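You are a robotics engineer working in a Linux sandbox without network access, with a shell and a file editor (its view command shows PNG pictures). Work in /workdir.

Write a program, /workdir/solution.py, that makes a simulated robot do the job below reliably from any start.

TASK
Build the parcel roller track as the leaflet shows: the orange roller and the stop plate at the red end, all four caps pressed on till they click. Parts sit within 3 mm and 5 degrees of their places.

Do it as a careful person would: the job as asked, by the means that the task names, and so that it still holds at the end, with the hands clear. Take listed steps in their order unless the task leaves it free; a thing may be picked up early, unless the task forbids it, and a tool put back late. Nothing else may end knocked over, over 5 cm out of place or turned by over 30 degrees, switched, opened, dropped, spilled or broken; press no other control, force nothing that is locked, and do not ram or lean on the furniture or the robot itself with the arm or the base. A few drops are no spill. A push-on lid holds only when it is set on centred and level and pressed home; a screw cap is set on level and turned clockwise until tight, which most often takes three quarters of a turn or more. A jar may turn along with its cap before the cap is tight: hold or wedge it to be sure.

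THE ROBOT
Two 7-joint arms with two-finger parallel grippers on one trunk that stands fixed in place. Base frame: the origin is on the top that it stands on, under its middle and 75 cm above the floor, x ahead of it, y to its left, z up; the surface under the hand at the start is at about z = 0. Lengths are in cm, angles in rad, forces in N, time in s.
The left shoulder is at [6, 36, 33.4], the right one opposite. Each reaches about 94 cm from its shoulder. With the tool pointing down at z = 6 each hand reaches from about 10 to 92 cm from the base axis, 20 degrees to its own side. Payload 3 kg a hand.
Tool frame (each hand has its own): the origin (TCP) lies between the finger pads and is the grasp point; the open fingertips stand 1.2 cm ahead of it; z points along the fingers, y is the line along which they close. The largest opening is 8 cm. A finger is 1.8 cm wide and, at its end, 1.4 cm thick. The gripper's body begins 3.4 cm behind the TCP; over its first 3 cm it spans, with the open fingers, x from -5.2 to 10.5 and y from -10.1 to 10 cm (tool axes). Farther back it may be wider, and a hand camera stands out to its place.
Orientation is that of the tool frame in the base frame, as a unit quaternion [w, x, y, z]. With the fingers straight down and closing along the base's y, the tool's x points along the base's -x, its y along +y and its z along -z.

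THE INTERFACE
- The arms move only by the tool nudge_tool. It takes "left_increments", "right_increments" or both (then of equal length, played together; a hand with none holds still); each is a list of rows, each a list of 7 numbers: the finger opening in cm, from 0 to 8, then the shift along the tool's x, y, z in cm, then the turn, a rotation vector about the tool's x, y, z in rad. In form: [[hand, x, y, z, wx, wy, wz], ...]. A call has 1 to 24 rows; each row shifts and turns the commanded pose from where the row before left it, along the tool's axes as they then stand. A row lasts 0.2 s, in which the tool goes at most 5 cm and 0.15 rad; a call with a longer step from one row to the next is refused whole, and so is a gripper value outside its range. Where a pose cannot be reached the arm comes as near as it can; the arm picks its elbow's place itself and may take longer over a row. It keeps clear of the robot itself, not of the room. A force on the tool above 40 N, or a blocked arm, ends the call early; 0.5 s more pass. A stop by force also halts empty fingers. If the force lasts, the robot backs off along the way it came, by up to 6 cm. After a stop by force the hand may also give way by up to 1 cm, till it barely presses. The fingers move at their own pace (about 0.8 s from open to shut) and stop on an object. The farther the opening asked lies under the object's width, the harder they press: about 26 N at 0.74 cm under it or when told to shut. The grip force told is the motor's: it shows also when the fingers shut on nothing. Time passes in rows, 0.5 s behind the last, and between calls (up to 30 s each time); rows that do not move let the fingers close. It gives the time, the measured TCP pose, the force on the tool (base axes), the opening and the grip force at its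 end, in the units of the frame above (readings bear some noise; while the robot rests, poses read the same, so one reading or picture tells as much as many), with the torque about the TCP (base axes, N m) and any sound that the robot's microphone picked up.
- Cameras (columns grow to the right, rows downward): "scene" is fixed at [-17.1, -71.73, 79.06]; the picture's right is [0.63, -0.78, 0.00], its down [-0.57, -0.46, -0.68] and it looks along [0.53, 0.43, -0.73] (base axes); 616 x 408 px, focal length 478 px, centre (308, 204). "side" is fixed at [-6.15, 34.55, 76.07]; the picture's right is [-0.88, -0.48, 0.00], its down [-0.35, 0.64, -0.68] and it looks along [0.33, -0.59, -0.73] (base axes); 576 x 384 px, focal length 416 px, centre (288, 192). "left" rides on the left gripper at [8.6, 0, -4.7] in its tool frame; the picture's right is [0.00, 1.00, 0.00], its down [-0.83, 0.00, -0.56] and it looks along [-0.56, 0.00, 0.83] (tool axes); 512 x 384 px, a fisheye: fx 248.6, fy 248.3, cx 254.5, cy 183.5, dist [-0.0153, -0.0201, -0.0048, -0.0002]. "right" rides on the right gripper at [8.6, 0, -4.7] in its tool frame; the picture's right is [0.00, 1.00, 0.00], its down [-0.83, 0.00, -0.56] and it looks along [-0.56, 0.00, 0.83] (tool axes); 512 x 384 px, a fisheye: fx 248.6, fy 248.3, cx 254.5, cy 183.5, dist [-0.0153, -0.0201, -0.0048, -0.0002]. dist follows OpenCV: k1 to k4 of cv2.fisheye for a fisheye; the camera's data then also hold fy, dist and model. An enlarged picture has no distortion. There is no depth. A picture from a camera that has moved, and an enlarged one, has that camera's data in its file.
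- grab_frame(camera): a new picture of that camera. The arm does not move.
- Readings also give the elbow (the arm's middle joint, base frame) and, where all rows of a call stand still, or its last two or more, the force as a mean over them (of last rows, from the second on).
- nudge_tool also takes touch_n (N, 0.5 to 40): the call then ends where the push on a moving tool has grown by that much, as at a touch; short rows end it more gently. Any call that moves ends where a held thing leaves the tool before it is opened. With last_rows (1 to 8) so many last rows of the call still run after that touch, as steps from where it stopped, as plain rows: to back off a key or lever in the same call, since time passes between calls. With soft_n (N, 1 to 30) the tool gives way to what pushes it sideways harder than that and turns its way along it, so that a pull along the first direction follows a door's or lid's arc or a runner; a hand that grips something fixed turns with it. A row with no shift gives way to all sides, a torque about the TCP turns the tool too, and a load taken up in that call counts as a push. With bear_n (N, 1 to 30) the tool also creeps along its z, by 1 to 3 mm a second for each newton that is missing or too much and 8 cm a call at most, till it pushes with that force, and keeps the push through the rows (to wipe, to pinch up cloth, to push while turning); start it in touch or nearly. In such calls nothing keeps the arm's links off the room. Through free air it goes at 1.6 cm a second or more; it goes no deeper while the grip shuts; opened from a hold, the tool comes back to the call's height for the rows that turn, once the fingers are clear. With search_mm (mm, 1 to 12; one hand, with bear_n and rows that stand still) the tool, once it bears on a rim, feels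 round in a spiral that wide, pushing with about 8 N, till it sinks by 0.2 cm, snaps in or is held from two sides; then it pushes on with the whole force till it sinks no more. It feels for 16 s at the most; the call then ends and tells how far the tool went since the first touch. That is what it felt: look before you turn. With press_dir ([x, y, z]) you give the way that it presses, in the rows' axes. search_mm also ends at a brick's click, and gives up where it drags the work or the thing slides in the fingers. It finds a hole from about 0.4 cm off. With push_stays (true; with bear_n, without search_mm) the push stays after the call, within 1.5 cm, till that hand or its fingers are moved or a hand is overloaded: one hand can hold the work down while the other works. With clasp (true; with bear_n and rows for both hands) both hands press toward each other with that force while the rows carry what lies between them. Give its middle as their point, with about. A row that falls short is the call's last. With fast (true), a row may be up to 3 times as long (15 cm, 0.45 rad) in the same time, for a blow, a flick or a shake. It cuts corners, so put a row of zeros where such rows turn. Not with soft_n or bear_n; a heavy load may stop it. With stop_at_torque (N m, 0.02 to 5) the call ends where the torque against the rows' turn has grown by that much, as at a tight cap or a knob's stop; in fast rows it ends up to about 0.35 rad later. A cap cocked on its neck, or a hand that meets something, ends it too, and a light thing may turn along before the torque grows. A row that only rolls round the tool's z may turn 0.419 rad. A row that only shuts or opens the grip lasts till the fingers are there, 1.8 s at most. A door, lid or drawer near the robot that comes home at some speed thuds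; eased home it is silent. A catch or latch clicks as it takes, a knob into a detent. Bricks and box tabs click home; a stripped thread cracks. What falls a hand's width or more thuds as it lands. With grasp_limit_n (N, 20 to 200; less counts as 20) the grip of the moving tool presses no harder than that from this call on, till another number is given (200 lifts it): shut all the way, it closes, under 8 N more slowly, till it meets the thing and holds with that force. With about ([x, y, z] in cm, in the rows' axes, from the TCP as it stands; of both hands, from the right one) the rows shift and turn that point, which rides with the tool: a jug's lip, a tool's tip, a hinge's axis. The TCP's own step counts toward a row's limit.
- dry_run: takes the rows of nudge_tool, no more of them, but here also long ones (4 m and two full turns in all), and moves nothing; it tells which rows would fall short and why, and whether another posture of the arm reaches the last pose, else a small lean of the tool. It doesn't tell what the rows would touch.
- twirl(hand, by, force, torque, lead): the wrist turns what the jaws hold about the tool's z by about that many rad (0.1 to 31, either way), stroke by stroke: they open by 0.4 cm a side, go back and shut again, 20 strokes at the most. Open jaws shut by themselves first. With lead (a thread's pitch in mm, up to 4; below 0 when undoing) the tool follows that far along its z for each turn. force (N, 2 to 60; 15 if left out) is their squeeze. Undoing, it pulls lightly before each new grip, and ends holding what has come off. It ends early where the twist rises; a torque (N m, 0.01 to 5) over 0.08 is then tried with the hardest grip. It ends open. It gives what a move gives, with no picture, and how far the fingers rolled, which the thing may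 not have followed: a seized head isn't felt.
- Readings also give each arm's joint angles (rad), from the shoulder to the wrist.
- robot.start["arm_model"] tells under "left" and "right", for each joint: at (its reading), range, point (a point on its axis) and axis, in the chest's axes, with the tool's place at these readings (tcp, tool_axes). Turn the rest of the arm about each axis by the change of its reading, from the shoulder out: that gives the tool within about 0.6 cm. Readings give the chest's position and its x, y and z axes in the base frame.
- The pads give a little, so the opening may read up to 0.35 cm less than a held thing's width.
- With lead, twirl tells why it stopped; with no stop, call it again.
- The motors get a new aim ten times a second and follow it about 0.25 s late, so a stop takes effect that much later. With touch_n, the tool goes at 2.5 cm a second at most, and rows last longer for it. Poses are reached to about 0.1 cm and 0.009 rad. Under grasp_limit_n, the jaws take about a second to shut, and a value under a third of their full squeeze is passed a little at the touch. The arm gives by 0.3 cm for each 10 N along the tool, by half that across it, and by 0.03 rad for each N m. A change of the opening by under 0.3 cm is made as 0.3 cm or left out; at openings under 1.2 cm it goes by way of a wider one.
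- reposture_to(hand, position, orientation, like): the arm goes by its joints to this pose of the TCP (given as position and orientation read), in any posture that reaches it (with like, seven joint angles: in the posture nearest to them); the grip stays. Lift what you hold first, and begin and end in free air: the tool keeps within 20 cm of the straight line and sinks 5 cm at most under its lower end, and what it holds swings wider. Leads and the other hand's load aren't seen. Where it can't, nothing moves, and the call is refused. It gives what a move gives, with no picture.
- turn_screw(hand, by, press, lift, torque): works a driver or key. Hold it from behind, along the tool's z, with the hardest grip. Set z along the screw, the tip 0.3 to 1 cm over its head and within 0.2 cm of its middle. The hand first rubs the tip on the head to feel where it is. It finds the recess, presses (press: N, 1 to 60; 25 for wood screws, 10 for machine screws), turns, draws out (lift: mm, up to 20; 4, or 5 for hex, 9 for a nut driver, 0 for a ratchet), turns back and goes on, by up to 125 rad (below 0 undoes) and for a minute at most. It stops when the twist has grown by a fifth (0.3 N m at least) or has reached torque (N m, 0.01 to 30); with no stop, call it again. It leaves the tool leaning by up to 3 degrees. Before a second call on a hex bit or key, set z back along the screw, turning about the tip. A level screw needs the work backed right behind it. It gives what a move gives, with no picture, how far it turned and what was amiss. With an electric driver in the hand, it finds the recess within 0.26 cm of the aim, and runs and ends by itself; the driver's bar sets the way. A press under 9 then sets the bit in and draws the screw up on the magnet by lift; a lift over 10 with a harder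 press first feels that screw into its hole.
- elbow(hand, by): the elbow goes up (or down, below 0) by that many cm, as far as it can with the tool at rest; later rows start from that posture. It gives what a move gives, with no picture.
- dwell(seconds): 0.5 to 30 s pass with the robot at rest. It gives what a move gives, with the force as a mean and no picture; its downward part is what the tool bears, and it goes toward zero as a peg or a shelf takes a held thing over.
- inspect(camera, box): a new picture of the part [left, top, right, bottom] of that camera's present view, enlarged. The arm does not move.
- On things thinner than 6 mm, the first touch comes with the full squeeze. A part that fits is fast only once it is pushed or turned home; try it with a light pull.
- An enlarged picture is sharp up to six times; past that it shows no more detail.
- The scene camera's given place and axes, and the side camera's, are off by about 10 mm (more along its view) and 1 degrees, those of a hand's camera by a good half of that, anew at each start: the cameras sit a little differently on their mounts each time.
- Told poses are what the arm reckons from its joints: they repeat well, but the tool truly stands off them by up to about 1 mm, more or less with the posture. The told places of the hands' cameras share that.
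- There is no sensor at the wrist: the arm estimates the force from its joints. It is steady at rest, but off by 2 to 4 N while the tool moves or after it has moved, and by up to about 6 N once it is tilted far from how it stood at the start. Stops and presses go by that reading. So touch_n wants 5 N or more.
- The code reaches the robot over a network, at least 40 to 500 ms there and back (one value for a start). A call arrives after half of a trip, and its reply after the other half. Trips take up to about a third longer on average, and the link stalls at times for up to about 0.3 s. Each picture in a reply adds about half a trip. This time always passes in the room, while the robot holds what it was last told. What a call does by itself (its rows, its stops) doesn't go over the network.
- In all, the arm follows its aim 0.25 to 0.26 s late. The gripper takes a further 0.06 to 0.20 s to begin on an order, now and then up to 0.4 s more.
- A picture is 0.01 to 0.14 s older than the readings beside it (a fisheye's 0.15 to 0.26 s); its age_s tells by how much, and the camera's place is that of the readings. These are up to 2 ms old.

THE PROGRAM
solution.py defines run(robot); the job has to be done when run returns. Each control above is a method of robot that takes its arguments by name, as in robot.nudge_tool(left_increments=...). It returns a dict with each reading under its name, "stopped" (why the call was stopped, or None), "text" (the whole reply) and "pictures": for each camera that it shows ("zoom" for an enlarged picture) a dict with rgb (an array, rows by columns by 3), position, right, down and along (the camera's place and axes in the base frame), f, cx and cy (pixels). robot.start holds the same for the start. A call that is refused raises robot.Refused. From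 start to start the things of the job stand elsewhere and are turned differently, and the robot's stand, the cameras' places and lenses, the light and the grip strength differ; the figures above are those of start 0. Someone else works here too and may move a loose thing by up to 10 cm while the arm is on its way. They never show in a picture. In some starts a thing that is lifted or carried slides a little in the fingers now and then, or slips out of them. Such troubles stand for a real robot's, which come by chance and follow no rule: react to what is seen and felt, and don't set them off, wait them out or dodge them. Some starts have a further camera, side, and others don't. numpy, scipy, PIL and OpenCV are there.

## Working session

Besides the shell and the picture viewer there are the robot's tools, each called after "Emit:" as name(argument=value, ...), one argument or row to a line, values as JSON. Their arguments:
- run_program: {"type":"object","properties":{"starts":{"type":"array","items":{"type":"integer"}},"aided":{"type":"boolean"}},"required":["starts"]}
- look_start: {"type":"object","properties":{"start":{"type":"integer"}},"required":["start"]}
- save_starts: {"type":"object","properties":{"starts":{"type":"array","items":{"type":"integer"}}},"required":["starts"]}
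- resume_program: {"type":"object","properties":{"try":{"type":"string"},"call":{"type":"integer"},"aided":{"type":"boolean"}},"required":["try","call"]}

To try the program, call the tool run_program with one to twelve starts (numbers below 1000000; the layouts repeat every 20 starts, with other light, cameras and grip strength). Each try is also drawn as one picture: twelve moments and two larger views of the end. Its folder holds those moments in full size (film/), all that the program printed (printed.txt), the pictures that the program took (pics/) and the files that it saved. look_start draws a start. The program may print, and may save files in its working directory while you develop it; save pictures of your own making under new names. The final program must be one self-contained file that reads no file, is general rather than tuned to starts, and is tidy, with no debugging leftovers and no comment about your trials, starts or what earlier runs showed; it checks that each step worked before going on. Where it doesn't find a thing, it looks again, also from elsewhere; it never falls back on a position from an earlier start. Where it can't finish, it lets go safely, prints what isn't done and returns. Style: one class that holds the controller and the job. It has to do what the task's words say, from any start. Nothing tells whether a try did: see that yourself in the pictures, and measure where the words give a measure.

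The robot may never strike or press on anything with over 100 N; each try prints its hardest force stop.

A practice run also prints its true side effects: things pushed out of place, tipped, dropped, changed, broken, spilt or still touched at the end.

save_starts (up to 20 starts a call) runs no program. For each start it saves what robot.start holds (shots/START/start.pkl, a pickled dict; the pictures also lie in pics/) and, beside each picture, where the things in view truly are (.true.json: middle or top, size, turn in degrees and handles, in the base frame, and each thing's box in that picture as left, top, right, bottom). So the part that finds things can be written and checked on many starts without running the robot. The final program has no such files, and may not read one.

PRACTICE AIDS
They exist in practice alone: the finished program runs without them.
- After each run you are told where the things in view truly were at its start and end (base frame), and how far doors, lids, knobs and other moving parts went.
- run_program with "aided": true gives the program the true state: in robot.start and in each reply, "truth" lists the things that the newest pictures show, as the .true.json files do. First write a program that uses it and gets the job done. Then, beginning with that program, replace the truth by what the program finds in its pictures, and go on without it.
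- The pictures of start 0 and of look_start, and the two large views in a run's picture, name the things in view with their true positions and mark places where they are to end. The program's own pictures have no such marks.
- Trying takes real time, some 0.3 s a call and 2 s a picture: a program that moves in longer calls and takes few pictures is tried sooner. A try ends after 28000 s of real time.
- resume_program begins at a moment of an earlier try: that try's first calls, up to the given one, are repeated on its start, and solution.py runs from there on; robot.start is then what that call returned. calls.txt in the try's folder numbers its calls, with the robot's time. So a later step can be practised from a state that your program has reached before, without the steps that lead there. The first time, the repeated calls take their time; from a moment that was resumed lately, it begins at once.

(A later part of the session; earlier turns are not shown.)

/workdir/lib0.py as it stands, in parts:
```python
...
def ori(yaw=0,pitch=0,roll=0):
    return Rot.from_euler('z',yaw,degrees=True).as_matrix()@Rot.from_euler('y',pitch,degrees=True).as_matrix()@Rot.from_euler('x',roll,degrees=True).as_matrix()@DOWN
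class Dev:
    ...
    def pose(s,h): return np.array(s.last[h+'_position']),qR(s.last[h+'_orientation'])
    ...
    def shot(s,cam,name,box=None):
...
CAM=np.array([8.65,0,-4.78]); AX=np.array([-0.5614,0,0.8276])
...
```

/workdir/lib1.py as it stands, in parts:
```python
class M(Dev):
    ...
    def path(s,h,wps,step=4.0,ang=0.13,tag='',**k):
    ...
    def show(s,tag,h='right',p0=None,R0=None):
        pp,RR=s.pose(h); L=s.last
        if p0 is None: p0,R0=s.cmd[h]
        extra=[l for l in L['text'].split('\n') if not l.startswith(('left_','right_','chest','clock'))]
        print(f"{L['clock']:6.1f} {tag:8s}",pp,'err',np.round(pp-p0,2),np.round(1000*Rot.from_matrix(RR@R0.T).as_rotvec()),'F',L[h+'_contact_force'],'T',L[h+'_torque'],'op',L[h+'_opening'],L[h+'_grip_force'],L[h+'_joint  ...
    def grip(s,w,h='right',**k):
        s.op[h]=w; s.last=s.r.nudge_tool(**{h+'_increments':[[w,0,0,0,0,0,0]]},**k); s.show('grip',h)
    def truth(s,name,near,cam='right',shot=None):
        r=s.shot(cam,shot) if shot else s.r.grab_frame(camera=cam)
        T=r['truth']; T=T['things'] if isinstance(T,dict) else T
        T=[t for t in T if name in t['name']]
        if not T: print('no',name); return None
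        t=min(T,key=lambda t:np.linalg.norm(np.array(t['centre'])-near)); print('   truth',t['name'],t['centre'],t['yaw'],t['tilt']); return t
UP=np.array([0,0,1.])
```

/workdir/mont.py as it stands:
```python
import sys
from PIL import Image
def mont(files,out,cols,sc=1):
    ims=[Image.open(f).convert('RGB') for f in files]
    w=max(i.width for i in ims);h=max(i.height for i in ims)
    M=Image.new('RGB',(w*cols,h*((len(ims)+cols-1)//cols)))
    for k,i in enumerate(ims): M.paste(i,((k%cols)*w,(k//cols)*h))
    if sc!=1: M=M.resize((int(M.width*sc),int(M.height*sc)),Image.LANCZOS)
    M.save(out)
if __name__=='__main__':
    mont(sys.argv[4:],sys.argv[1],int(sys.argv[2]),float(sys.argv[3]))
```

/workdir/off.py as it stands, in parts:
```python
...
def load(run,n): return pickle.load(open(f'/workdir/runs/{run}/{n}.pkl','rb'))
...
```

```bash
cd /workdir; cat ba1.py; cat fitdim.py; cat kin.py; cat m2.py
```

```text
from off import *
np.set_printoptions(precision=3,suppress=True,linewidth=170)
run='006_start0'
names=['rb%d'%i for i in range(7)]+['lb%d'%i for i in range(6)]
pics=[load(run,n) for n in names]
# geometry: bed frame u = toward red end, v
def geo(g):
    tip,sh,tail,hw,sw,r0,r1,rw,L,W=g
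    arrow=[(tip,0),(sh,hw),(sh,sw),(tail,sw),(tail,-sw),(sh,-sw),(sh,-hw)]
    rect=[(r0,rw),(r1,rw),(r1,-rw),(r0,-rw)]
    pl=[(L,W),(L,-W),(-L,-W),(-L,W)]
    S=[]
    for poly in (arrow,rect,pl):
        for i in range(len(poly)): S.append([(*poly[i],0),(*poly[(i+1)%len(poly)],0)])
    return np.array(S,float)
def world(S,b):
    return S@Rot.from_euler('z',b[3]).as_matrix().T+b[:3]
g0=np.array([6.1,2.4,-6.2,2.05,.58,12.4,15.3,4.75,15.8,7.7])
x=np.r_[np.zeros(12),[22.9,-24,1.2,-np.pi/2],[23.6,-24,1.2,-np.pi/2],g0]
# coarse init from arrow mask
def arrowpts(pic):
    im=pic['rgb'].astype(float); m=(im.min(2)>130)&(im.max(2)-im.min(2)<45)
    lab,n=ndi.label(m); c=proj(pic,[23.6,-24,1.2])[0]
    best=min(range(1,n+1),key=lambda k: np.linalg.norm(np.argwhere(lab==k).mean(0)[::-1]-c)+(1e3 if not 300<(lab==k).sum()<9000 else 0))
    return np.argwhere(lab==best)[:,::-1]
def unpack(x,i):
    h=0 if names[i][0]=='r' else 1
    return x[6*h:6*h+6],x[12+4*h:16+4*h]
offs=[]
for i,pic in enumerate(pics):
    cal,b=unpack(x,i); P=onz(pic,arrowpts(pic),1.2); offs.append(np.r_[np.median(P[:,0]),(P[:,1].min()+P[:,1].max())/2]); print(names[i],offs[-1],np.ptp(P[:,1]))
for it,w in enumerate([8,5,3,2,2]):
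    obs=[]
    for i,pic in enumerate(pics):
        cal,b=unpack(x,i); b=b.copy()
        if it==0: b[:2]=offs[i]
        S=world(geo(x[20:30]),b)
        obs.append(edge_obs(pic,S if it>0 else S[:11],cal,w))
    def res(x,sp=False):
        out=[]
        for i,pic in enumerate(pics):
            cal,b=unpack(x,i); S=world(geo(x[20:30]),b); o=obs[i]; k=o[:,0].astype(int)
            P=S[k,0]+o[:,1:2]*(S[k,1]-S[k,0])
            out.append(((proj(pic,P,cal)-o[:,2:4])*o[:,4:6]).sum(1))
        if sp: return out
        return np.r_[np.concatenate(out),x[0:3]/.01*.3,x[3:6]/.5*.3,x[6:9]/.01*.3,x[9:12]/.5*.3,(x[20:30]-g0)*.1]
    r=least_squares(res,x,loss='cauchy',f_scale=0.5 if it else 2,x_scale='jac'); x=r.x
    print(it,x[:6],x[6:12],'\n',x[12:16],x[16:20],'\n',x[20:],'\n',np.array([np.median(abs(e)) for e in res(x,True)]))
J=r.jac; print('sd',np.sqrt(np.diag(np.linalg.inv(J.T@J)))*.3)
np.save('cal0.npy',x)
from off import *
from scipy.spatial import ConvexHull
np.set_printoptions(precision=3,suppress=True,linewidth=170)
X=np.load('cal0.npy')
def prism(prof,y0,y1):
    n=len(prof); V=np.array([(a,y,b) for y in (y0,y1) for a,b in prof],float)
    E=[(i,(i+1)%n) for i in range(n)]+[(n+i,n+(i+1)%n) for i in range(n)]+[(i,n+i) for i in range(n)]
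    return V,E
def rect(x0,x1,z0,z1): return [(x0,z0),(x1,z0),(x1,z1),(x0,z1)]
def ramp(g):
    L,xf,xb,hf,xt,H,t0,t1,z0,z1,T=g
    return [prism([(xf,0),(xb,0),(xb,H),(xt,H),(xf,hf)],-L,L),prism(rect(t0,t1,z0,z1),L,T),prism(rect(t0,t1,z0,z1),-T,-L)]
def stop(g):
    L,t,H,z0,z1,T=g
    return [prism(rect(-t,t,0,H),-L,L),prism(rect(-t,t,z0,z1),L,T),prism(rect(-t,t,z0,z1),-T,-L)]
def rail(g):
    s1,s2,s3,sw,ch,chd,dep,H,W,L=g
    sl=[-s3,-s2,-s1,0,s1,s2,s3]; out=[prism(rect(-L,L,0,H-dep),-W,W)]
    ed=[-L]+[v for s in sl for v in (s-sw,s+sw)]+[L]
    for i in range(8):
        a,b=ed[2*i:2*i+2]; ca=ch if i else 1e-3; cb=ch if i<7 else 1e-3
        out.append(prism([(a,H-dep),(b,H-dep),(b,H-chd),(b-cb,H),(a+ca,H),(a,H-chd)],-W,W))
    return out
def segs(pcs,b):
    R=Rot.from_euler('z',b[3]).as_matrix()
    return np.array([[V[i],V[j]] for V,E in pcs for i,j in E])@R.T+b[:3]
def hidden(pcs,b,P,c,pic,h):
    R=Rot.from_euler('z',b[3]).as_matrix(); hid=np.zeros(len(P),bool)
    hulls=[V@R.T+b[:3] for V,E in pcs]
    p,Rt=pic[h+'_pose']
    for s in(-1,1):
        hulls.append(np.array([(x,s*y,z) for x in(-1.2,1.2) for y,z in[(3.7,1.5),(5.7,1.5),(7,-3.4),(3.7,-3.4)]])@Rt.T+p)
    for V in hulls:
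        eq=ConvexHull(V).equations; d=c-P; a=P@eq[:,:3].T+eq[:,3]+0.02; bb=d@eq[:,:3].T
        with np.errstate(all='ignore'): t=-a/bb
        lo=np.where(bb<0,t,0).max(1); hi=np.where(bb>0,t,1).min(1); hid|=lo<hi
    return hid
def fit(fn,g0,b0,names,out,ws=(8,5,3,2),fixz=False):
    pics=[load(*n) for n in names]; hs=['right' if p['position'][1]-0 is not None and np.linalg.norm(p['position']-p['right_pose'][0])<11 else 'left' for p in pics]
    cals=[X[:6] if h=='right' else X[6:12] for h in hs]
    g0=np.array(g0,float); n=len(pics); x=np.r_[b0,g0,np.zeros(3)]
    def B(x,i): return x[:4]+(np.r_[x[-3:],0] if hs[i]=='left' else 0)
    for w in ws:
        obs=[]
        for i,pic in enumerate(pics):
            pcs=fn(x[4:-3]); S=segs(pcs,B(x,i)); o=edge_obs(pic,S,cals[i],w,4); k=o[:,0].astype(int)
            P=S[k,0]+o[:,1:2]*(S[k,1]-S[k,0]); obs.append(o[~hidden(pcs,B(x,i),P,camRp(pic,cals[i])[1],pic,hs[i])])
        def res(x):
            out=[]; pcs=fn(x[4:-3])
            for i,pic in enumerate(pics):
                S=segs(pcs,B(x,i)); o=obs[i]; k=o[:,0].astype(int); P=S[k,0]+o[:,1:2]*(S[k,1]-S[k,0])
                out.append(((proj(pic,P,cals[i])-o[:,2:4])*o[:,4:6]).sum(1))
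            return np.r_[np.concatenate(out),(x[4:-3]-g0)*2,(x[:4]-b0)*2,x[-3:]*2]
        x=least_squares(res,x,loss='cauchy',f_scale=w/4).x
    print(out,x[:4],x[4:-3],x[-3:],np.median(abs(res(x))))
    ims=[]
    for i,pic in enumerate(pics[:6]):
        im=draw(pic,[],None,1).copy(); pcs=fn(x[4:-3]); S=segs(pcs,B(x,i))
        P=np.concatenate([A+np.linspace(0,1,int(np.linalg.norm(Bb-A)*8)+2)[:,None]*(Bb-A) for A,Bb in S]); P=P[~hidden(pcs,B(x,i),P,camRp(pic,cals[i])[1],pic,hs[i])]
        for u,v in np.round(proj(pic,P,cals[i])).astype(int):
            if 0<=u<512 and 0<=v<512: im[v,u]=(255,0,255) if out!='stop' else (255,255,0)
        ims.append(im)
    cv2.imwrite('v/fit_%s.png'%out,np.vstack([np.hstack(ims[:3]),np.hstack(ims[3:6])]))
if __name__=='__main__':
    r='006_start0';q='004_start0'
    fit(ramp,[4.8,-2.1,2.1,1.4,.9,3.1,1.1,1.7,1.5,2.6,6.4],[39.2,-33.05,.68,0],[(q,'ramp2'),(q,'ramp'),(r,'rramp6'),(r,'lramp2'),(r,'lramp5'),(r,'rramp0')]+[(r,'rramp%d'%i) for i in range(1,6)]+[(r,'lramp%d'%i) for i in (0,1,3,4)],'ramp')
    fit(stop,[4.8,.3,6.2,1.3,2.4,6.4],[40.3,-13.55,.88,0],[(q,'stop2'),(q,'stop'),(r,'rstop6'),(r,'lstop2'),(r,'lstop5'),(r,'rstop0')]+[(r,'rstop%d'%i) for i in range(1,6)]+[(r,'lstop%d'%i) for i in (0,1,3,4)],'stop')
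    fit(rail,[4.2,8.4,11.5,.38,.13,.2,1.3,2.8,.7,14.3],[29.7,-4,.7,0],[(q,'railz0'),(q,'railz1'),(q,'railz2'),(q,'railz3'),(r,'lrailend4'),(r,'lrail4'),(r,'lrailend5'),(r,'lrail5'),(r,'lrailend1')],'rail',ws=(8,5,3,2,2))
import pickle, numpy as np
from lib0 import *
from scipy.optimize import least_squares
np.set_printoptions(precision=3,suppress=True,linewidth=170)
st=pickle.load(open('shots/0/start.pkl','rb'))
AM=st['arm_model']; CH=np.array(st['chest position'])
if __name__=='__main__':
    print(st.keys()); print(AM['right']); print(st['text'])
def fk(h,q,joints=False):
    m=AM[h]; R=np.eye(3); t=np.zeros(3); pts=[]
    for i in range(7):
        a=np.array(m['axis'][i]); a/=np.linalg.norm(a); p=np.array(m['point'][i])
        pts.append(R@p+t+CH)
        Ri=Rot.from_rotvec(a*(q[i]-m['at'][i])).as_matrix()
        t=t+R@(p-Ri@p); R=R@Ri
    out=(R@np.array(m['tcp'])+t+CH, R@np.array(m['tool_axes']).T)
    return (*out,np.array(pts)) if joints else out
def ik(h,p,R,q0,fix=None):
    lo,hi=np.array(AM[h]['range']).T
    def res(q):
        pp,RR=fk(h,q); r=np.r_[pp-p,20*Rot.from_matrix(RR@R.T).as_rotvec(),0.01*(q-q0)]
        return r if fix is None else np.r_[r,20*(q[fix[0]]-fix[1])]
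    r=least_squares(res,np.clip(q0,lo+1e-3,hi-1e-3),bounds=(lo,hi)); return r.x,np.linalg.norm(r.fun[:6])
def run(robot):
    np.set_printoptions(precision=2,suppress=True,linewidth=250)
    d=M(robot); h='right'
    R=ori(90,0,-7); P=np.array([39.2,-33,2.95]); d.op[h]=5.6
    d.path(h,[([34,-28,16],ori(45,15)),(P+[0,0,8],R)],tag='hover')
    d.truth('ramp',P,shot='ramp_pre')
    d.path(h,[(P+[0,0,3],R),(P,R)],step=1,touch_n=8,tag='down')
    d.grip(0); d.truth('ramp',P,shot='ramp_held0')
    R2=ori(0,0,-7); Q=np.array([23.6,-12.4+1.1,9])
    d.path(h,[(P+[0,0,10],R),([26,-16,13],R2),(Q,R2)],step=3,tag='carry')
    t=d.truth('ramp',Q,shot='ramp_held'); d.shot(h,'ramp_heldz',[96,0,416,320])
    Q[:2]+=np.array([23.6,-11.3])-t['centre'][:2]
    d.path(h,[(Q,R2),(Q*[1,1,0]+[0,0,4],R2)],step=.5,touch_n=7,tag='insert')
    d.truth('ramp',Q,shot='ramp_low')
    d.grip(4.7)
    d.path(h,[(Q,R2),([28,-13,14],ori(0,25))],step=2,tag='up'); d.truth('ramp',Q,shot='ramp_done')
    R=ori(90,28,-5); P=np.array([40.3,-13.5,6.7]); d.op[h]=2.4
    d.path(h,[([36,-13.5,15],R),(P+[0,0,5],R)],tag='hover')
    d.truth('stop',P,shot='stop_pre')
    d.path(h,[(P,R)],step=1,touch_n=8,tag='down')
    d.grip(0); d.truth('stop',P,shot='stop_held0')
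    R2=ori(0,28); Q=np.array([23.6,-35.6,11.2])
    d.path(h,[(P+[0,0,8.5],R),([29,-26,15.2],R2),([27,-35.6,15.2],R2),(Q+[0,0,1],R2),(Q,R2)],step=3,tag='carry')
    t=d.truth('stop',Q,shot='stop_held'); d.shot(h,'stop_heldz',[96,0,416,320])
    Q[:2]+=np.array([23.6,-35.6])-t['centre'][:2]
    d.path(h,[(Q,R2),(Q*[1,1,0]+[0,0,6.5],R2)],step=.5,touch_n=7,tag='insert')
    d.grip(1.6)
    d.path(h,[(Q,R2),([28,-33,14],R2)],step=2,tag='up'); d.truth('stop',Q,shot='stop_done')
    def bar(name,y,ztop,px,zseat,tag):
        R=ori(0,35); P=np.array([29.8+1.5,y,ztop-0.3]); d.op[h]=3.6
        d.path(h,[(P+[2,0,13],R),(P+[0,0,6],R)],tag='hover')
        d.truth(name,P,shot=tag+'_pre')
        d.path(h,[(P,R)],step=1,touch_n=8,tag='down')
        d.grip(0)
        R2=ori(90,35); hz=P[2]-0.6
        Q=np.array([px,-24+1.5,7.6+0.7+hz])
        d.path(h,[(P*[1,1,0]+[0,0,12.5],R),([27,-20,12.5],R2),(Q+[0,0,0.7],R2),(Q,R2)],step=3,tag='carry')
        t=d.truth(name,Q,shot=tag+'_held')
        d.shot(h,tag+'_heldz',[126,0,382,256])
        Q[:2]+=np.array([px,-24])-t['centre'][:2]
        d.path(h,[(Q,R2),(Q*[1,1,0]+[0,0,zseat+hz-0.6],R2)],step=0.5,touch_n=10,tag='insert')
        d.grip(3)
        d.path(h,[(Q+[0,2,0],R2),([28,-20,16],R2)],tag='up')
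        d.truth(name,Q,shot=tag+'_done')
    bar('bar',6.4,2.8,17.7,4.2,'bar1')
    bar('bar',11.6,2.8,29.45,4.2,'bar2')
    for i,(P,Q,pit) in enumerate([((34.8,-10),(29.45,-10.55),25),((36.8,-21),(17.7,-10.55),25),((34.8,-32.5),(29.45,-37.45),25),((33.6,-35.8),(17.7,-37.45),48)]):
        R=ori(0,pit); P=np.array([*P,2.45]); d.op[h]=3.0; tag='cap%d'%i
        d.path(h,[(P+[-1,0,12],R),(P+[0,0,7],R)],tag='hover')
        d.truth('cap',P,shot=tag+'_pre')
        d.path(h,[(P+[0,0,2],R),(P,R)],step=1,touch_n=8,tag='down')
        d.grip(0)
        pin=np.array(Q); Q=np.array([*Q,10.0])
        d.path(h,[(P+[0,0,9],R),(Q+[2,0,1.5],R),(Q,R)],step=3,tag='carry')
        t=d.truth('cap',Q,shot=tag+'_held'); d.shot(h,tag+'_heldz',[176,190,336,350])
        Q[:2]+=pin-t['centre'][:2]
        d.path(h,[(Q,R),(Q*[1,1,0]+[0,0,7.6],R)],step=0.3,touch_n=7,tag='insert')
        d.truth('cap',Q,shot=tag+'_touch')
        d.last=robot.nudge_tool(right_increments=[[0,0,0,0,0,0,0]]*8,bear_n=28,press_dir=[float(x) for x in R.T@-UP]); d.show('press'); d.cmd[h]=d.pose(h)
        d.truth('cap',Q,shot=tag+'_press')
        d.grip(2.8)
        d.path(h,[(Q+[1,0,0],R),(Q+[4,0,4],R)],step=2,tag='up')
        d.truth('cap',Q,shot=tag+'_done')
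    d.path(h,[([34,-24,24],ori(0,34))])
    d.shot(h,'final')
```

```bash
cd /workdir; cat off.py; python mont.py v/a.png 3 1 runs/012_start2/{survey,cal0,cal3,rail1_pre0,rail1_held,rail2_held}.png; python mont.py v/b.png 4 0.75 runs/004_start0/panel{0,1,2,3,4,5,6,7}.png
```

```text
import numpy as np, cv2, pickle
from scipy.spatial.transform import Rotation as Rot
from scipy.optimize import least_squares
from scipy import ndimage as ndi
def load(run,n): return pickle.load(open(f'/workdir/runs/{run}/{n}.pkl','rb'))
def camRp(pic,cal=None):
    R=np.array([pic['right'],pic['down'],pic['along']]).T; p=np.array(pic['position'])
    if cal is not None:
        p=p+R@cal[3:6]; R=R@Rot.from_rotvec(cal[:3]).as_matrix()
    return R,p
def proj(pic,P,cal=None):
    R,p=camRp(pic,cal); Q=(np.atleast_2d(P)-p)@R
    return np.c_[pic['cx']+pic['f']*Q[:,0]/Q[:,2],pic['cy']+pic['f']*Q[:,1]/Q[:,2]]
def rays(pic,uv,cal=None):
    R,p=camRp(pic,cal); uv=np.atleast_2d(uv)
    return p,np.c_[(uv[:,0]-pic['cx'])/pic['f'],(uv[:,1]-pic['cy'])/pic['f'],np.ones(len(uv))]@R.T
def onz(pic,uv,z,cal=None):
    p,d=rays(pic,uv,cal); return p+d*((z-p[2])/d[:,2])[:,None]
def edge_obs(pic,segs,cal,w,step=6):
    """segs: (n,2,3). returns list (seg index, t, uv found, normal, strength)"""
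    img=cv2.GaussianBlur(pic['rgb'].astype(np.float32),(0,0),0.8); out=[]
    for k,(A,B) in enumerate(segs):
        a,b=proj(pic,[A,B],cal); L=np.linalg.norm(b-a)
        if L<6: continue
        n=int(min(30,max(2,L/step))); t=np.linspace(0,1,n+2)[1:-1]
        uv=proj(pic,A+t[:,None]*(B-A),cal); tg=(b-a)/L; nr=np.array([-tg[1],tg[0]])
        s=np.arange(-w-1,w+1.01,0.25)
        pr=0
        for o in (-1.5,0,1.5):
            X=uv[:,None,:]+s[None,:,None]*nr+o*tg
            pr=pr+cv2.remap(img,X[...,0].astype(np.float32),X[...,1].astype(np.float32),cv2.INTER_LINEAR)/3
        g=np.linalg.norm(pr[:,8:]-pr[:,:-8],axis=2); ss=s[4:-4]
        for i in range(n):
            if not(5<uv[i,0]<507 and 5<uv[i,1]<507): continue
            j=np.argmax(g[i])
            if j==0 or j==len(ss)-1 or g[i,j]<6: continue
            lo,hi=max(0,j-5),min(len(ss),j+6); ww=np.maximum(g[i,lo:hi]-0.6*g[i,j],0)
            out.append((k,t[i],*(uv[i]+nr*(ww@ss[lo:hi]/ww.sum())),*nr,g[i,j]))
    return np.array(out).reshape(-1,7)
def draw(pic,segs,cal,sc=2,col=(255,0,255)):
    im=cv2.resize(pic['rgb'],None,fx=sc,fy=sc,interpolation=cv2.INTER_CUBIC)
    im=np.clip((im/255.)**0.7*255,0,255).astype(np.uint8)
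    for A,B in segs:
        a,b=(proj(pic,[A,B],cal)+0.5)*sc-0.5
        cv2.line(im,tuple((a*16).astype(int)),tuple((b*16).astype(int)),col,1,cv2.LINE_AA,4)
    return im[:,:,::-1]
```

View /workdir/v/a.png

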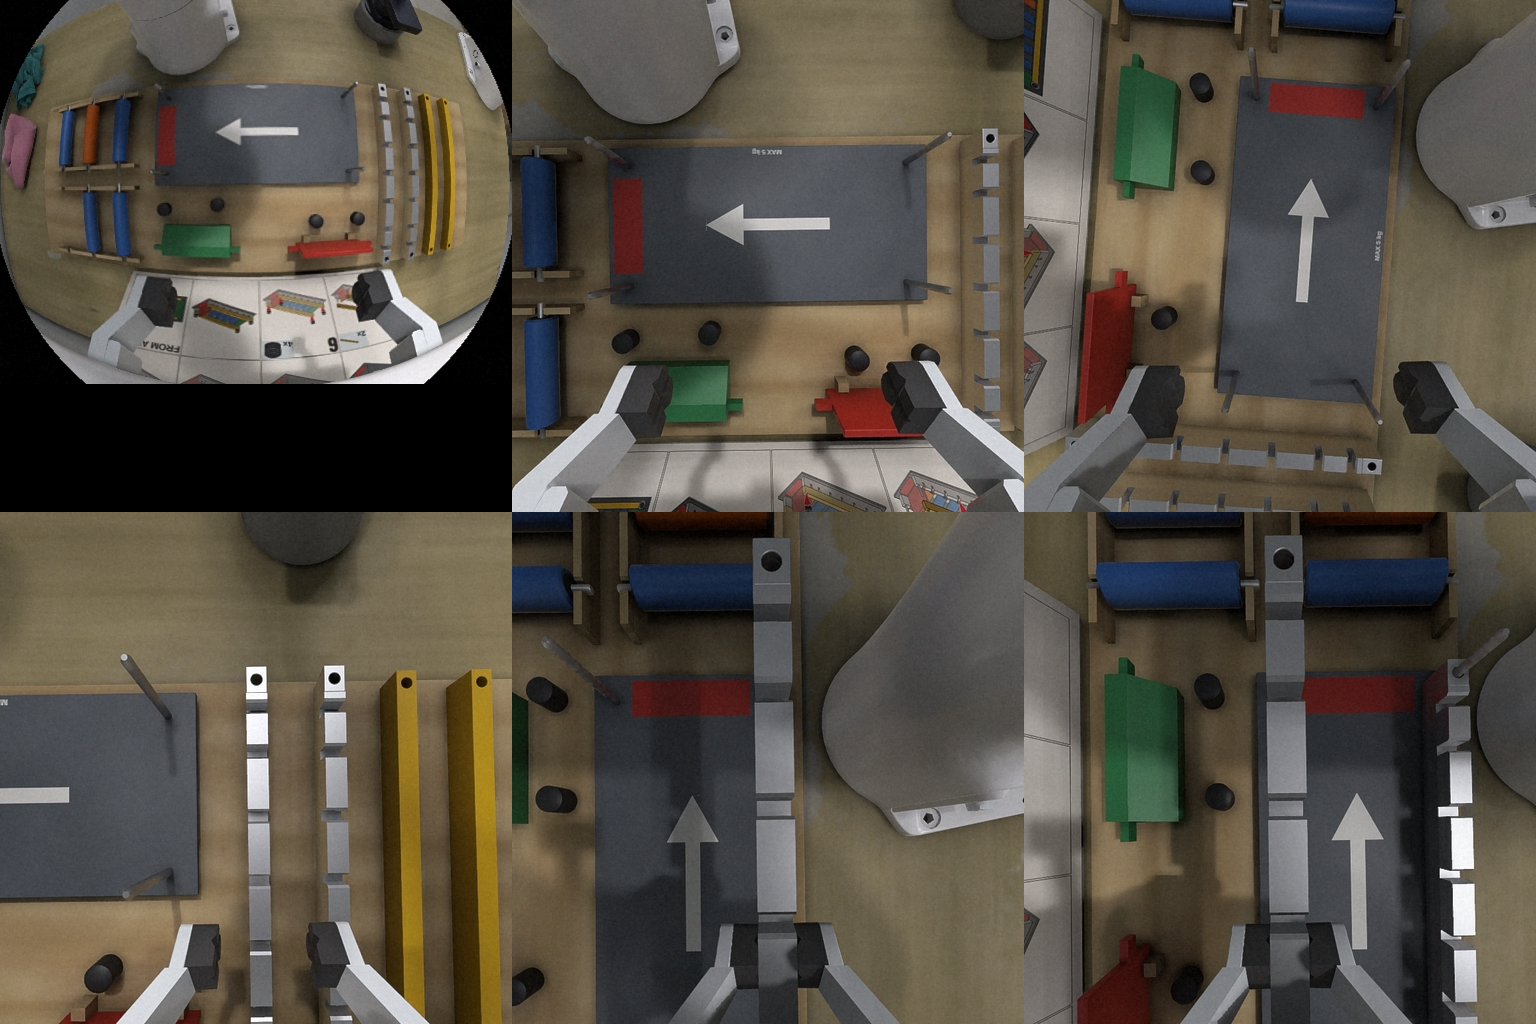

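View /workdir/v/b.png

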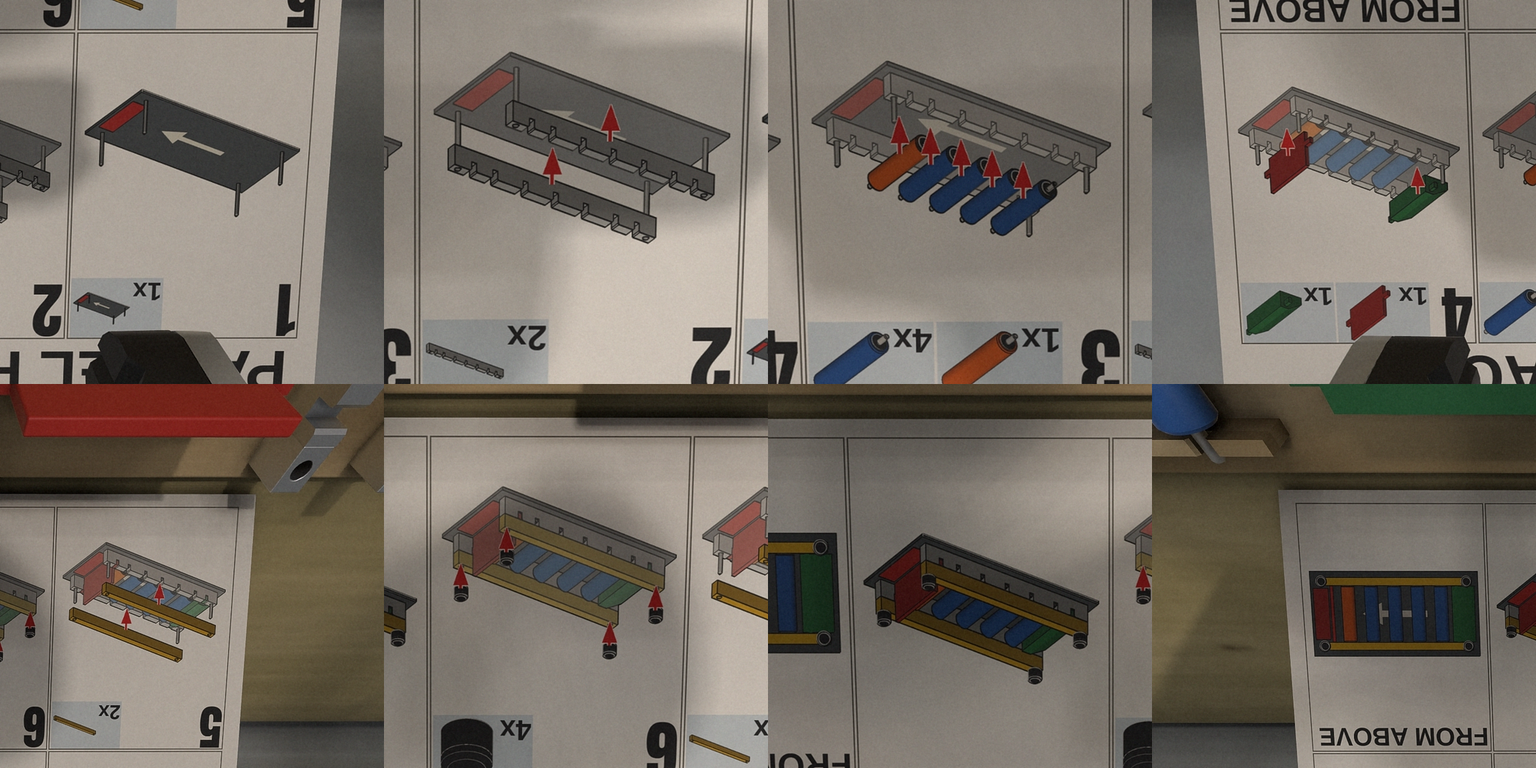

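```bash
cd /workdir; cat > t.py <<'E'
import json,glob,numpy as np
ref=None
for s in range(20):
    T={}
    for f in sorted(glob.glob(f'shots/{s}/**/*.true.json',recursive=True)):
        j=json.load(open(f)); j=j['things'] if isinstance(j,dict) else j
        for t in j: T[(t['name'],tuple(t.get('centre',t.get('middle',t.get('top')))))]=t
    if s==0: print(list(T.values())[0]); print({k[0]:t['size'] for k,t in T.items()})
    if ref is None: ref=set(T); print(sorted(ref))
    print(s,len(T),[(k[0].split()[-1],k[1],T[k]['yaw']) for k in sorted(T) if k not in ref])
E
python t.py
```

```text
{'name': 'slotted rail', 'centre': [29.8, -4.0, 2.0], 'size': [28.6, 1.4, 2.8], 'yaw': 0.0, 'tilt': 0, 'foot_top_z': [0.6, 3.4], 'box': [167, 223, 283, 288]}
{'slotted rail': [28.6, 1.4, 2.8], 'yellow guide bar': [28.6, 1.4, 2.2], 'blue roller': [2.5, 2.5, 12.8], 'orange brake roller': [2.5, 2.5, 12.8], 'red stop plate': [0.6, 12.8, 6.2], 'green ramp': [4.2, 12.8, 3.1], 'push cap': [2.0, 2.0, 1.7], 'track leaflet': [42.0, 19.3, 26.5]}
[('blue roller', (22.4, -58.6, 2.1)), ('blue roller', (22.4, -45.6, 2.1)), ('blue roller', (37.2, -52.1, 2.1)), ('blue roller', (37.2, -45.6, 2.1)), ('green ramp', (39.2, -33.0, 2.2)), ('orange brake roller', (22.4, -52.1, 2.1)), ('push cap', (33.6, -35.8, 1.5)), ('push cap', (34.8, -32.5, 1.5)), ('push cap', (34.8, -10.0, 1.5)), ('push cap', (36.8, -21.0, 1.5)), ('red stop plate', (40.3, -13.5, 3.9)), ('slotted rail', (29.8, -4.0, 2.0)), ('slotted rail', (29.8, 1.2, 2.0)), ('track leaflet', (55.2, -24.0, 13.3)), ('yellow guide bar', (29.8, 6.4, 1.7)), ('yellow guide bar', (29.8, 11.6, 1.7))]
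0 16 []
1 16 [('cap', (34.4, -7.0, 1.5), -178.0), ('cap', (34.8, -38.0, 1.5), -90.0), ('cap', (36.8, -18.1, 1.5), 14.0), ('bar', (36.4, 11.9, 1.7), 1.0)]
2 16 [('cap', (34.1, -29.8, 1.5), 69.0), ('cap', (34.8, -38.0, 1.5), -90.0), ('cap', (36.7, -8.8, 1.5), 163.0), ('cap', (36.8, -15.5, 1.5), 1.0)]
3 16 [('cap', (33.8, -41.0, 1.5), -150.0), ('cap', (33.8, -8.0, 1.5), 114.0), ('cap', (34.8, -15.5, 1.5), -90.0), ('bar', (38.1, 13.0, 1.7), 5.0)]
4 16 [('cap', (34.8, -38.0, 1.5), -90.0), ('cap', (36.9, -18.0, 1.5), 5.0), ('cap', (37.1, -12.0, 1.5), 76.0), ('rail', (25.3, -4.9, 2.0), 179.0)]
5 16 [('cap', (34.8, -38.0, 1.5), -90.0), ('cap', (34.9, -8.0, 1.5), -111.0), ('cap', (35.8, -22.2, 1.5), -65.0), ('bar', (39.8, 13.2, 1.7), 165.0)]
6 16 [('cap', (34.8, -38.0, 1.5), -90.0), ('cap', (36.4, -15.9, 1.5), -11.0), ('rail', (38.0, 1.1, 2.0), -176.0), ('bar', (28.7, 15.5, 1.7), 12.0), ('bar', (34.5, 6.7, 1.7), 178.0)]
7 16 [('ramp', (41.6, -27.9, 2.2), 6.0), ('cap', (34.8, -38.0, 1.5), -90.0), ('cap', (36.0, -19.3, 1.5), -54.0), ('cap', (37.5, -9.7, 1.5), 93.0)]
8 16 [('cap', (34.3, -27.3, 1.5), 156.0), ('cap', (34.8, -38.0, 1.5), -90.0), ('cap', (35.5, -19.9, 1.5), -60.0), ('cap', (37.1, -7.5, 1.5), 19.0)]
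9 16 [('cap', (34.8, -38.0, 1.5), -90.0), ('cap', (35.5, -15.0, 1.5), -41.0), ('cap', (36.4, -20.4, 1.5), 85.0)]
10 16 [('cap', (34.8, -38.0, 1.5), -90.0), ('cap', (34.8, -15.5, 1.5), -90.0), ('cap', (34.8, -11.9, 1.5), 176.0)]
11 16 [('cap', (34.8, -38.0, 1.5), -90.0), ('cap', (34.8, -15.5, 1.5), -90.0), ('cap', (37.1, -11.1, 1.5), -38.0), ('bar', (35.0, 14.6, 1.7), -6.0)]
12 16 [('cap', (34.8, -38.0, 1.5), -90.0), ('cap', (35.4, -18.5, 1.5), -4.0), ('cap', (35.9, -12.4, 1.5), -156.0)]
13 16 [('cap', (33.7, -34.5, 1.5), 75.0), ('cap', (34.2, -17.0, 1.5), 171.0), ('cap', (34.8, -38.0, 1.5), -90.0), ('bar', (29.6, 14.4, 1.7), 172.0)]
14 16 [('cap', (33.7, -30.2, 1.5), -171.0), ('cap', (34.8, -38.0, 1.5), -90.0), ('cap', (34.8, -15.5, 1.5), -90.0), ('bar', (38.8, 15.0, 1.7), 7.0)]
15 16 [('cap', (33.9, -32.9, 1.5), -157.0), ('cap', (34.0, -9.4, 1.5), -173.0), ('cap', (34.8, -38.0, 1.5), -90.0), ('cap', (34.8, -15.5, 1.5), -90.0), ('rail', (27.4, -3.3, 2.0), 176.0), ('bar', (32.9, 9.8, 1.7), 177.0)]
16 16 [('cap', (34.1, -11.9, 1.5), 5.0), ('cap', (34.2, -17.6, 1.5), -154.0), ('cap', (34.8, -38.0, 1.5), -90.0), ('leaflet', (55.4, -23.1, 13.3), -90.0), ('bar', (32.3, 15.3, 1.7), 26.0)]
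17 16 [('cap', (33.8, -38.1, 1.5), -144.0), ('cap', (36.6, -16.3, 1.5), 66.0), ('bar', (31.8, 13.5, 1.7), 12.0)]
18 16 [('cap', (34.1, -40.1, 1.5), 41.0), ('cap', (34.8, -15.5, 1.5), -90.0), ('bar', (32.4, 7.4, 1.7), -174.0)]
19 16 [('cap', (34.2, -39.4, 1.5), 128.0), ('cap', (34.3, -29.8, 1.5), -22.0), ('cap', (35.6, -21.3, 1.5), -2.0), ('cap', (36.7, -12.6, 1.5), 138.0)]
```

```bash
cd /workdir; python mont.py v/a.png 3 1 runs/009_start0/{bar2_held,cap0_pre,cap0_held,cap0_heldz,cap1_press,final}.png; grep -n 'cap\|bar' runs/009_start0/printed.txt | cut -c1-150 | grep truth; wc -l runs/009_start0/calls.txt; sed -n '100,135p' runs/009_start0/calls.txt | cut -c1-100
```

```text
37:   truth yellow guide bar [29.8, 6.4, 1.7] 0.0 0
42:   truth yellow guide bar [17.7, -24.0, 9.3] 90.0 0
48:   truth yellow guide bar [17.7, -24.0, 5.3] 90.0 0
51:   truth yellow guide bar [29.8, 11.6, 1.7] 0.0 0
56:   truth yellow guide bar [29.5, -23.9, 9.3] 90.0 0
62:   truth yellow guide bar [29.3, -23.9, 7.7] 90.0 5
65:   truth push cap [34.8, -10.0, 1.5] -90.0 0
70:   truth push cap [29.4, -10.8, 9.1] -90.0 0
74:   truth push cap [29.6, -10.5, 8.4] -90.0 1
77:   truth push cap [29.7, -10.5, 8.2] -90.0 11
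81:   truth push cap [29.5, -10.5, 8.2] -89.0 7
84:   truth push cap [36.8, -21.0, 1.5] 55.0 0
89:   truth push cap [17.9, -10.7, 9.4] 56.0 0
93:   truth push cap [17.7, -10.4, 8.4] 56.0 0
96:   truth push cap [17.8, -10.4, 8.3] 59.0 1
100:   truth push cap [17.7, -10.2, 7.9] 52.0 30
103:   truth push cap [34.5, -32.5, 1.5] -88.0 0
108:   truth push cap [33.7, -35.8, 1.5] 99.0 0
112:   truth push cap [33.7, -35.8, 1.5] 99.0 0
115:   truth push cap [33.7, -35.8, 1.5] 99.0 0
119:   truth push cap [33.7, -35.8, 1.5] 99.0 0
122:   truth push cap [33.7, -35.8, 1.5] 99.0 0
127:   truth push cap [33.7, -35.8, 1.5] 99.0 0
131:   truth push cap [17.7, -10.2, 7.9] 51.0 30
134:   truth push cap [17.7, -10.2, 7.9] 51.0 31
138:   truth push cap [33.7, -35.8, 1.5] 99.0 0
192 runs/009_start0/calls.txt
100 172.8 s grab_frame
101 175.4 s nudge_tool
102 176.7 s nudge_tool
103 176.8 s grab_frame
104 183.2 s nudge_tool
105 183.3 s grab_frame
106 183.5 s inspect
107 186.4 s nudge_tool
108 187.4 s nudge_tool
109 189.2 s nudge_tool
110 189.4 s grab_frame
111 192.4 s nudge_tool
112 192.6 s grab_frame
113 195.7 s nudge_tool
114 196.9 s nudge_tool
115 201.9 s nudge_tool
116 202.0 s grab_frame
117 202.2 s inspect
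118 205.2 s nudge_tool
119 206.2 s nudge_tool
120 207.8 s nudge_tool
121 207.9 s grab_frame
122 211.6 s nudge_tool
123 211.8 s grab_frame
124 214.8 s nudge_tool
125 216.1 s nudge_tool
126 220.7 s nudge_tool
127 220.8 s grab_frame
128 221.0 s inspect
129 223.1 s nudge_tool
130 224.1 s nudge_tool
131 225.3 s nudge_tool
132 225.4 s grab_frame
133 229.1 s nudge_tool
134 229.2 s grab_frame
135 232.7 s nudge_tool
```

View /workdir/v/a.png

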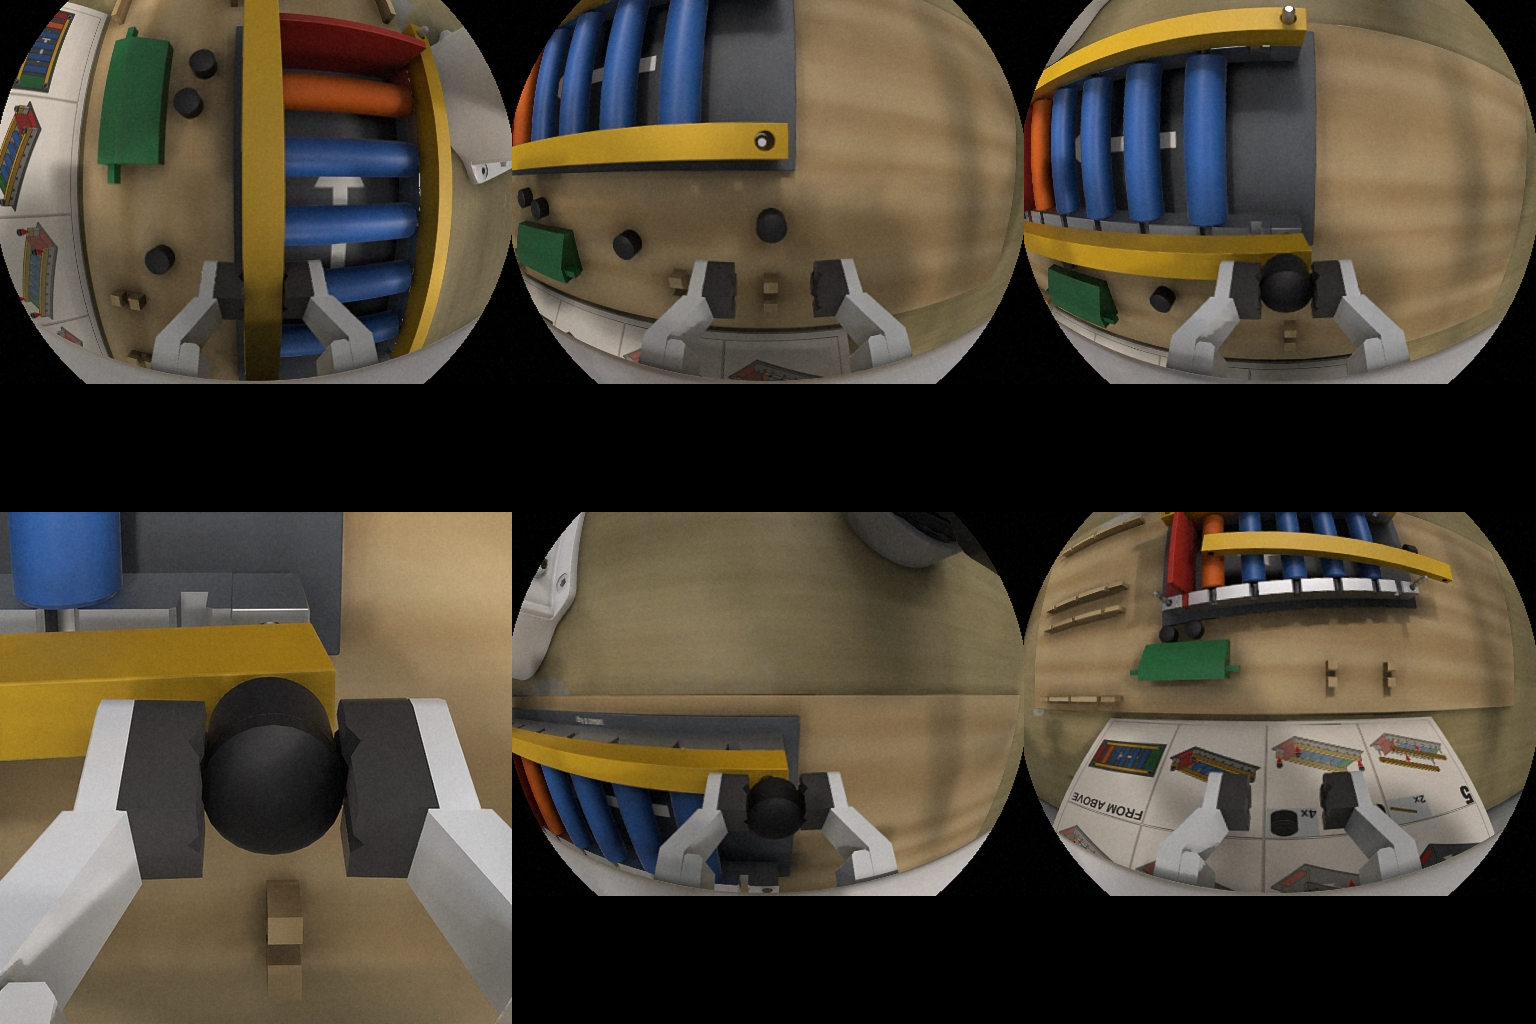

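```bash
cd /workdir; sed -n '43,50p;88,101p' runs/009_start0/printed.txt | cut -c1-330; sed -n '112,122p' runs/009_start0/calls.txt
```

```text
shot bar1_heldz (512, 512, 3) 334.1 None
 205.2 insert   [ 17.73 -22.52   6.24] err [ 0.03 -0.02  0.74] [ 0. -2. -1.] F [0.0, -0.1, -0.7] T [-0.12, -0.19, 0.04] op 1.41 26.2 [-0.271, -0.614, 1.785, 3.002, 0.679, 0.815, -0.881] ["right joints allow a turn about the tool's z of: [3.316, -2.967]", 'stops so far: 1, the hardest at 40 N', "stopped in row 11 (right hand): th
 206.2 grip     [ 17.73 -22.53   6.24] err [ 0.   -0.01  0.  ] [0. 0. 0.] F [0.2, 0.2, -0.5] T [0.0, -0.24, 0.0] op 3.0 0.0 [-0.271, -0.614, 1.787, 3.0, 0.679, 0.815, -0.881] ["right joints allow a turn about the tool's z of: [3.316, -2.967]", 'stops so far: 1, the hardest at 40 N']
 207.8 up       [ 28.05 -20.04  16.01] err [ 0.05 -0.04  0.01] [ 3.  4. -3.] F [-0.5, -0.5, -1.3] T [0.03, -0.11, 0.06] op 3.0 0.0 [-0.342, -0.749, 1.377, 2.82, 0.365, 1.049, -1.059] ["right joints allow a turn about the tool's z of: [2.793, -3.142]", 'stops so far: 1, the hardest at 40 N']
shot bar1_done (384, 512, 3) 248.6 None
   truth yellow guide bar [17.7, -24.0, 5.3] 90.0 0
 211.6 hover    [31.25 11.57  8.6 ] err [-0.05 -0.03  0.1 ] [ 2.  0. -1.] F [0.2, 0.5, 0.2] T [-0.07, -0.05, 0.15] op 3.6 0.1 [-1.302, -0.944, 2.087, 1.894, 1.192, 1.559, 0.237] ["right joints allow a turn about the tool's z of: [1.745, -4.014]", 'stops so far: 1, the hardest at 40 N']
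shot bar2_pre (384, 512, 3) 248.6 None
shot cap1_held (384, 512, 3) 248.6 None
   truth push cap [17.9, -10.7, 9.4] 56.0 0
shot cap1_heldz (512, 512, 3) 620.1 None
 256.1 insert   [ 17.44 -10.43   9.  ] err [-0.06 -0.03  1.4 ] [ 9. -1.  2.] F [0.1, 0.3, 3.9] T [-0.08, -0.02, 0.02] op 1.92 25.4 [-0.396, -0.667, 1.567, 2.834, 1.246, 1.159, 0.047] ["right joints allow a turn about the tool's z of: [2.094, -3.84]", 'stops so far: 1, the hardest at 40 N', "stopped in row 7 (right hand): the for
shot cap1_touch (384, 512, 3) 248.6 None
   truth push cap [17.7, -10.4, 8.4] 56.0 0
 258.5 press    [ 17.61 -10.34   8.62] err [ 0.17  0.09 -0.38] [-2. -2. -2.] F [-2.5, -3.9, 28.3] T [-0.13, -0.12, -0.01] op 1.95 26.7 [-0.424, -0.66, 1.597, 2.827, 1.251, 1.147, 0.042] ["right joints allow a turn about the tool's z of: [2.094, -3.84]", 'stops so far: 1, the hardest at 40 N']
shot cap1_press (384, 512, 3) 248.6 None
   truth push cap [17.8, -10.4, 8.3] 59.0 1
 260.6 grip     [ 17.62 -10.34   8.61] err [ 0.01  0.   -0.01] [2. 2. 2.] F [-0.3, -0.3, -0.8] T [-0.03, 0.02, 0.18] op 2.85 0.0 [-0.424, -0.658, 1.595, 2.827, 1.251, 1.145, 0.038] ["right joints allow a turn about the tool's z of: [2.094, -3.84]", 'stops so far: 1, the hardest at 40 N']
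 262.1 up       [ 21.32 -10.48  13.36] err [-0.18 -0.08 -0.64] [4. 3. 1.] F [0.1, -0.4, -0.7] T [0.01, -0.11, 0.1] op 2.85 0.0 [-0.412, -0.702, 1.393, 2.773, 1.072, 1.272, 0.061] ["right joints allow a turn about the tool's z of: [2.094, -4.014]", 'stops so far: 1, the hardest at 40 N']
shot cap1_done (384, 512, 3) 248.6 None
   truth push cap [17.7, -10.2, 7.9] 52.0 30
 264.7 hover    [ 34.68 -32.6    8.72] err [-0.12 -0.1  -0.73] [2. 3. 2.] F [0.2, -0.5, -0.2] T [0.02, -0.08, -0.03] op 2.85 0.1 [-1.489, -0.433, 1.728, 2.738, 0.635, 0.923, -0.384] ["right joints allow a turn about the tool's z of: [2.793, -3.491]", 'stops so far: 1, the hardest at 40 N']
112 192.6 s grab_frame
113 195.7 s nudge_tool
114 196.9 s nudge_tool
115 201.9 s nudge_tool
116 202.0 s grab_frame
117 202.2 s inspect
118 205.2 s nudge_tool
119 206.2 s nudge_tool
120 207.8 s nudge_tool
121 207.9 s grab_frame
122 211.6 s nudge_tool
```

```bash
cd /workdir; cat > m4.py <<'E'
def run(robot):
    np.set_printoptions(precision=2,suppress=True,linewidth=250)
    import sys; sys.stdout=open('log.txt','w',buffering=1)
    d=M(robot); h='right'
    Rx=lambda a: Rot.from_euler('x',a,degrees=True).as_matrix()
    R=ori(0,25); P=np.array([36.8,-21,2.3]); d.op[h]=3.0; tag='cap'
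    d.path(h,[(P+[-1,0,12],R),(P+[0,0,7],R)],tag='hover')
    d.path(h,[(P+[0,0,2],R),(P,R)],step=1,touch_n=8,tag='down'); d.grip(0)
    d.path(h,[(P+[0,0,12],R),([34,-16,27],Rx(70)@R)],tag='show')
    RL=Rx(-100)@ori(0,34); d.path('left',[([30,30,35],Rx(-50)@ori(0,34)),(np.array([34,-16,27])+Rx(70)@np.array([0,0,-17])-RL@CAM,RL)])
    d.last=robot.dwell(seconds=.5); r=d.shot('left','under'); d.shot('left','underz',[214,143,294,223])
    d.path('left',[([30,30,35],Rx(-50)@ori(0,34)),([25,60,35],ori(45))])
    for i,(pin,off) in enumerate([((17.7,-10.6),(0,0))]):
        pin=np.array(pin); Q=np.array([*pin,9.8])
        d.path(h,[([30,-14,14],R),(Q+[4,0,1.5],R)],step=3,tag='carry'); d.shot(h,'pinz',[176,100,336,260])
        d.path(h,[(Q,R)],step=3,tag='carry')
        t=d.truth('cap',Q,shot=tag+'_held')
        Q[:2]+=pin-t['centre'][:2]
        d.path(h,[(Q,R),(Q*[1,1,0]+[0,0,7.6],R)],step=0.2,touch_n=6,tag='insert')
        d.truth('cap',Q,shot=tag+'_touch')
        d.last=robot.nudge_tool(right_increments=[[0,0,0,0,0,0,0]]*4,bear_n=15,search_mm=4,press_dir=[float(x) for x in R.T@-UP]); d.show('search'); d.cmd[h]=d.pose(h)
        d.truth('cap',Q,shot=tag+'_search')
        d.last=robot.nudge_tool(right_increments=[[0,0,0,0,0,0,0]]*12,bear_n=28,press_dir=[float(x) for x in R.T@-UP]); d.show('press'); d.cmd[h]=d.pose(h)
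        d.truth('cap',Q,shot=tag+'_press')
        d.grip(2.8)
        d.path(h,[(Q+[1,0,0],R),(Q+[4,0,4],R)],step=2,tag='up')
        d.truth('cap',Q,shot=tag+'_done')
E
cat lib0.py lib1.py m4.py > solution.py
```

```text
(no output)
```

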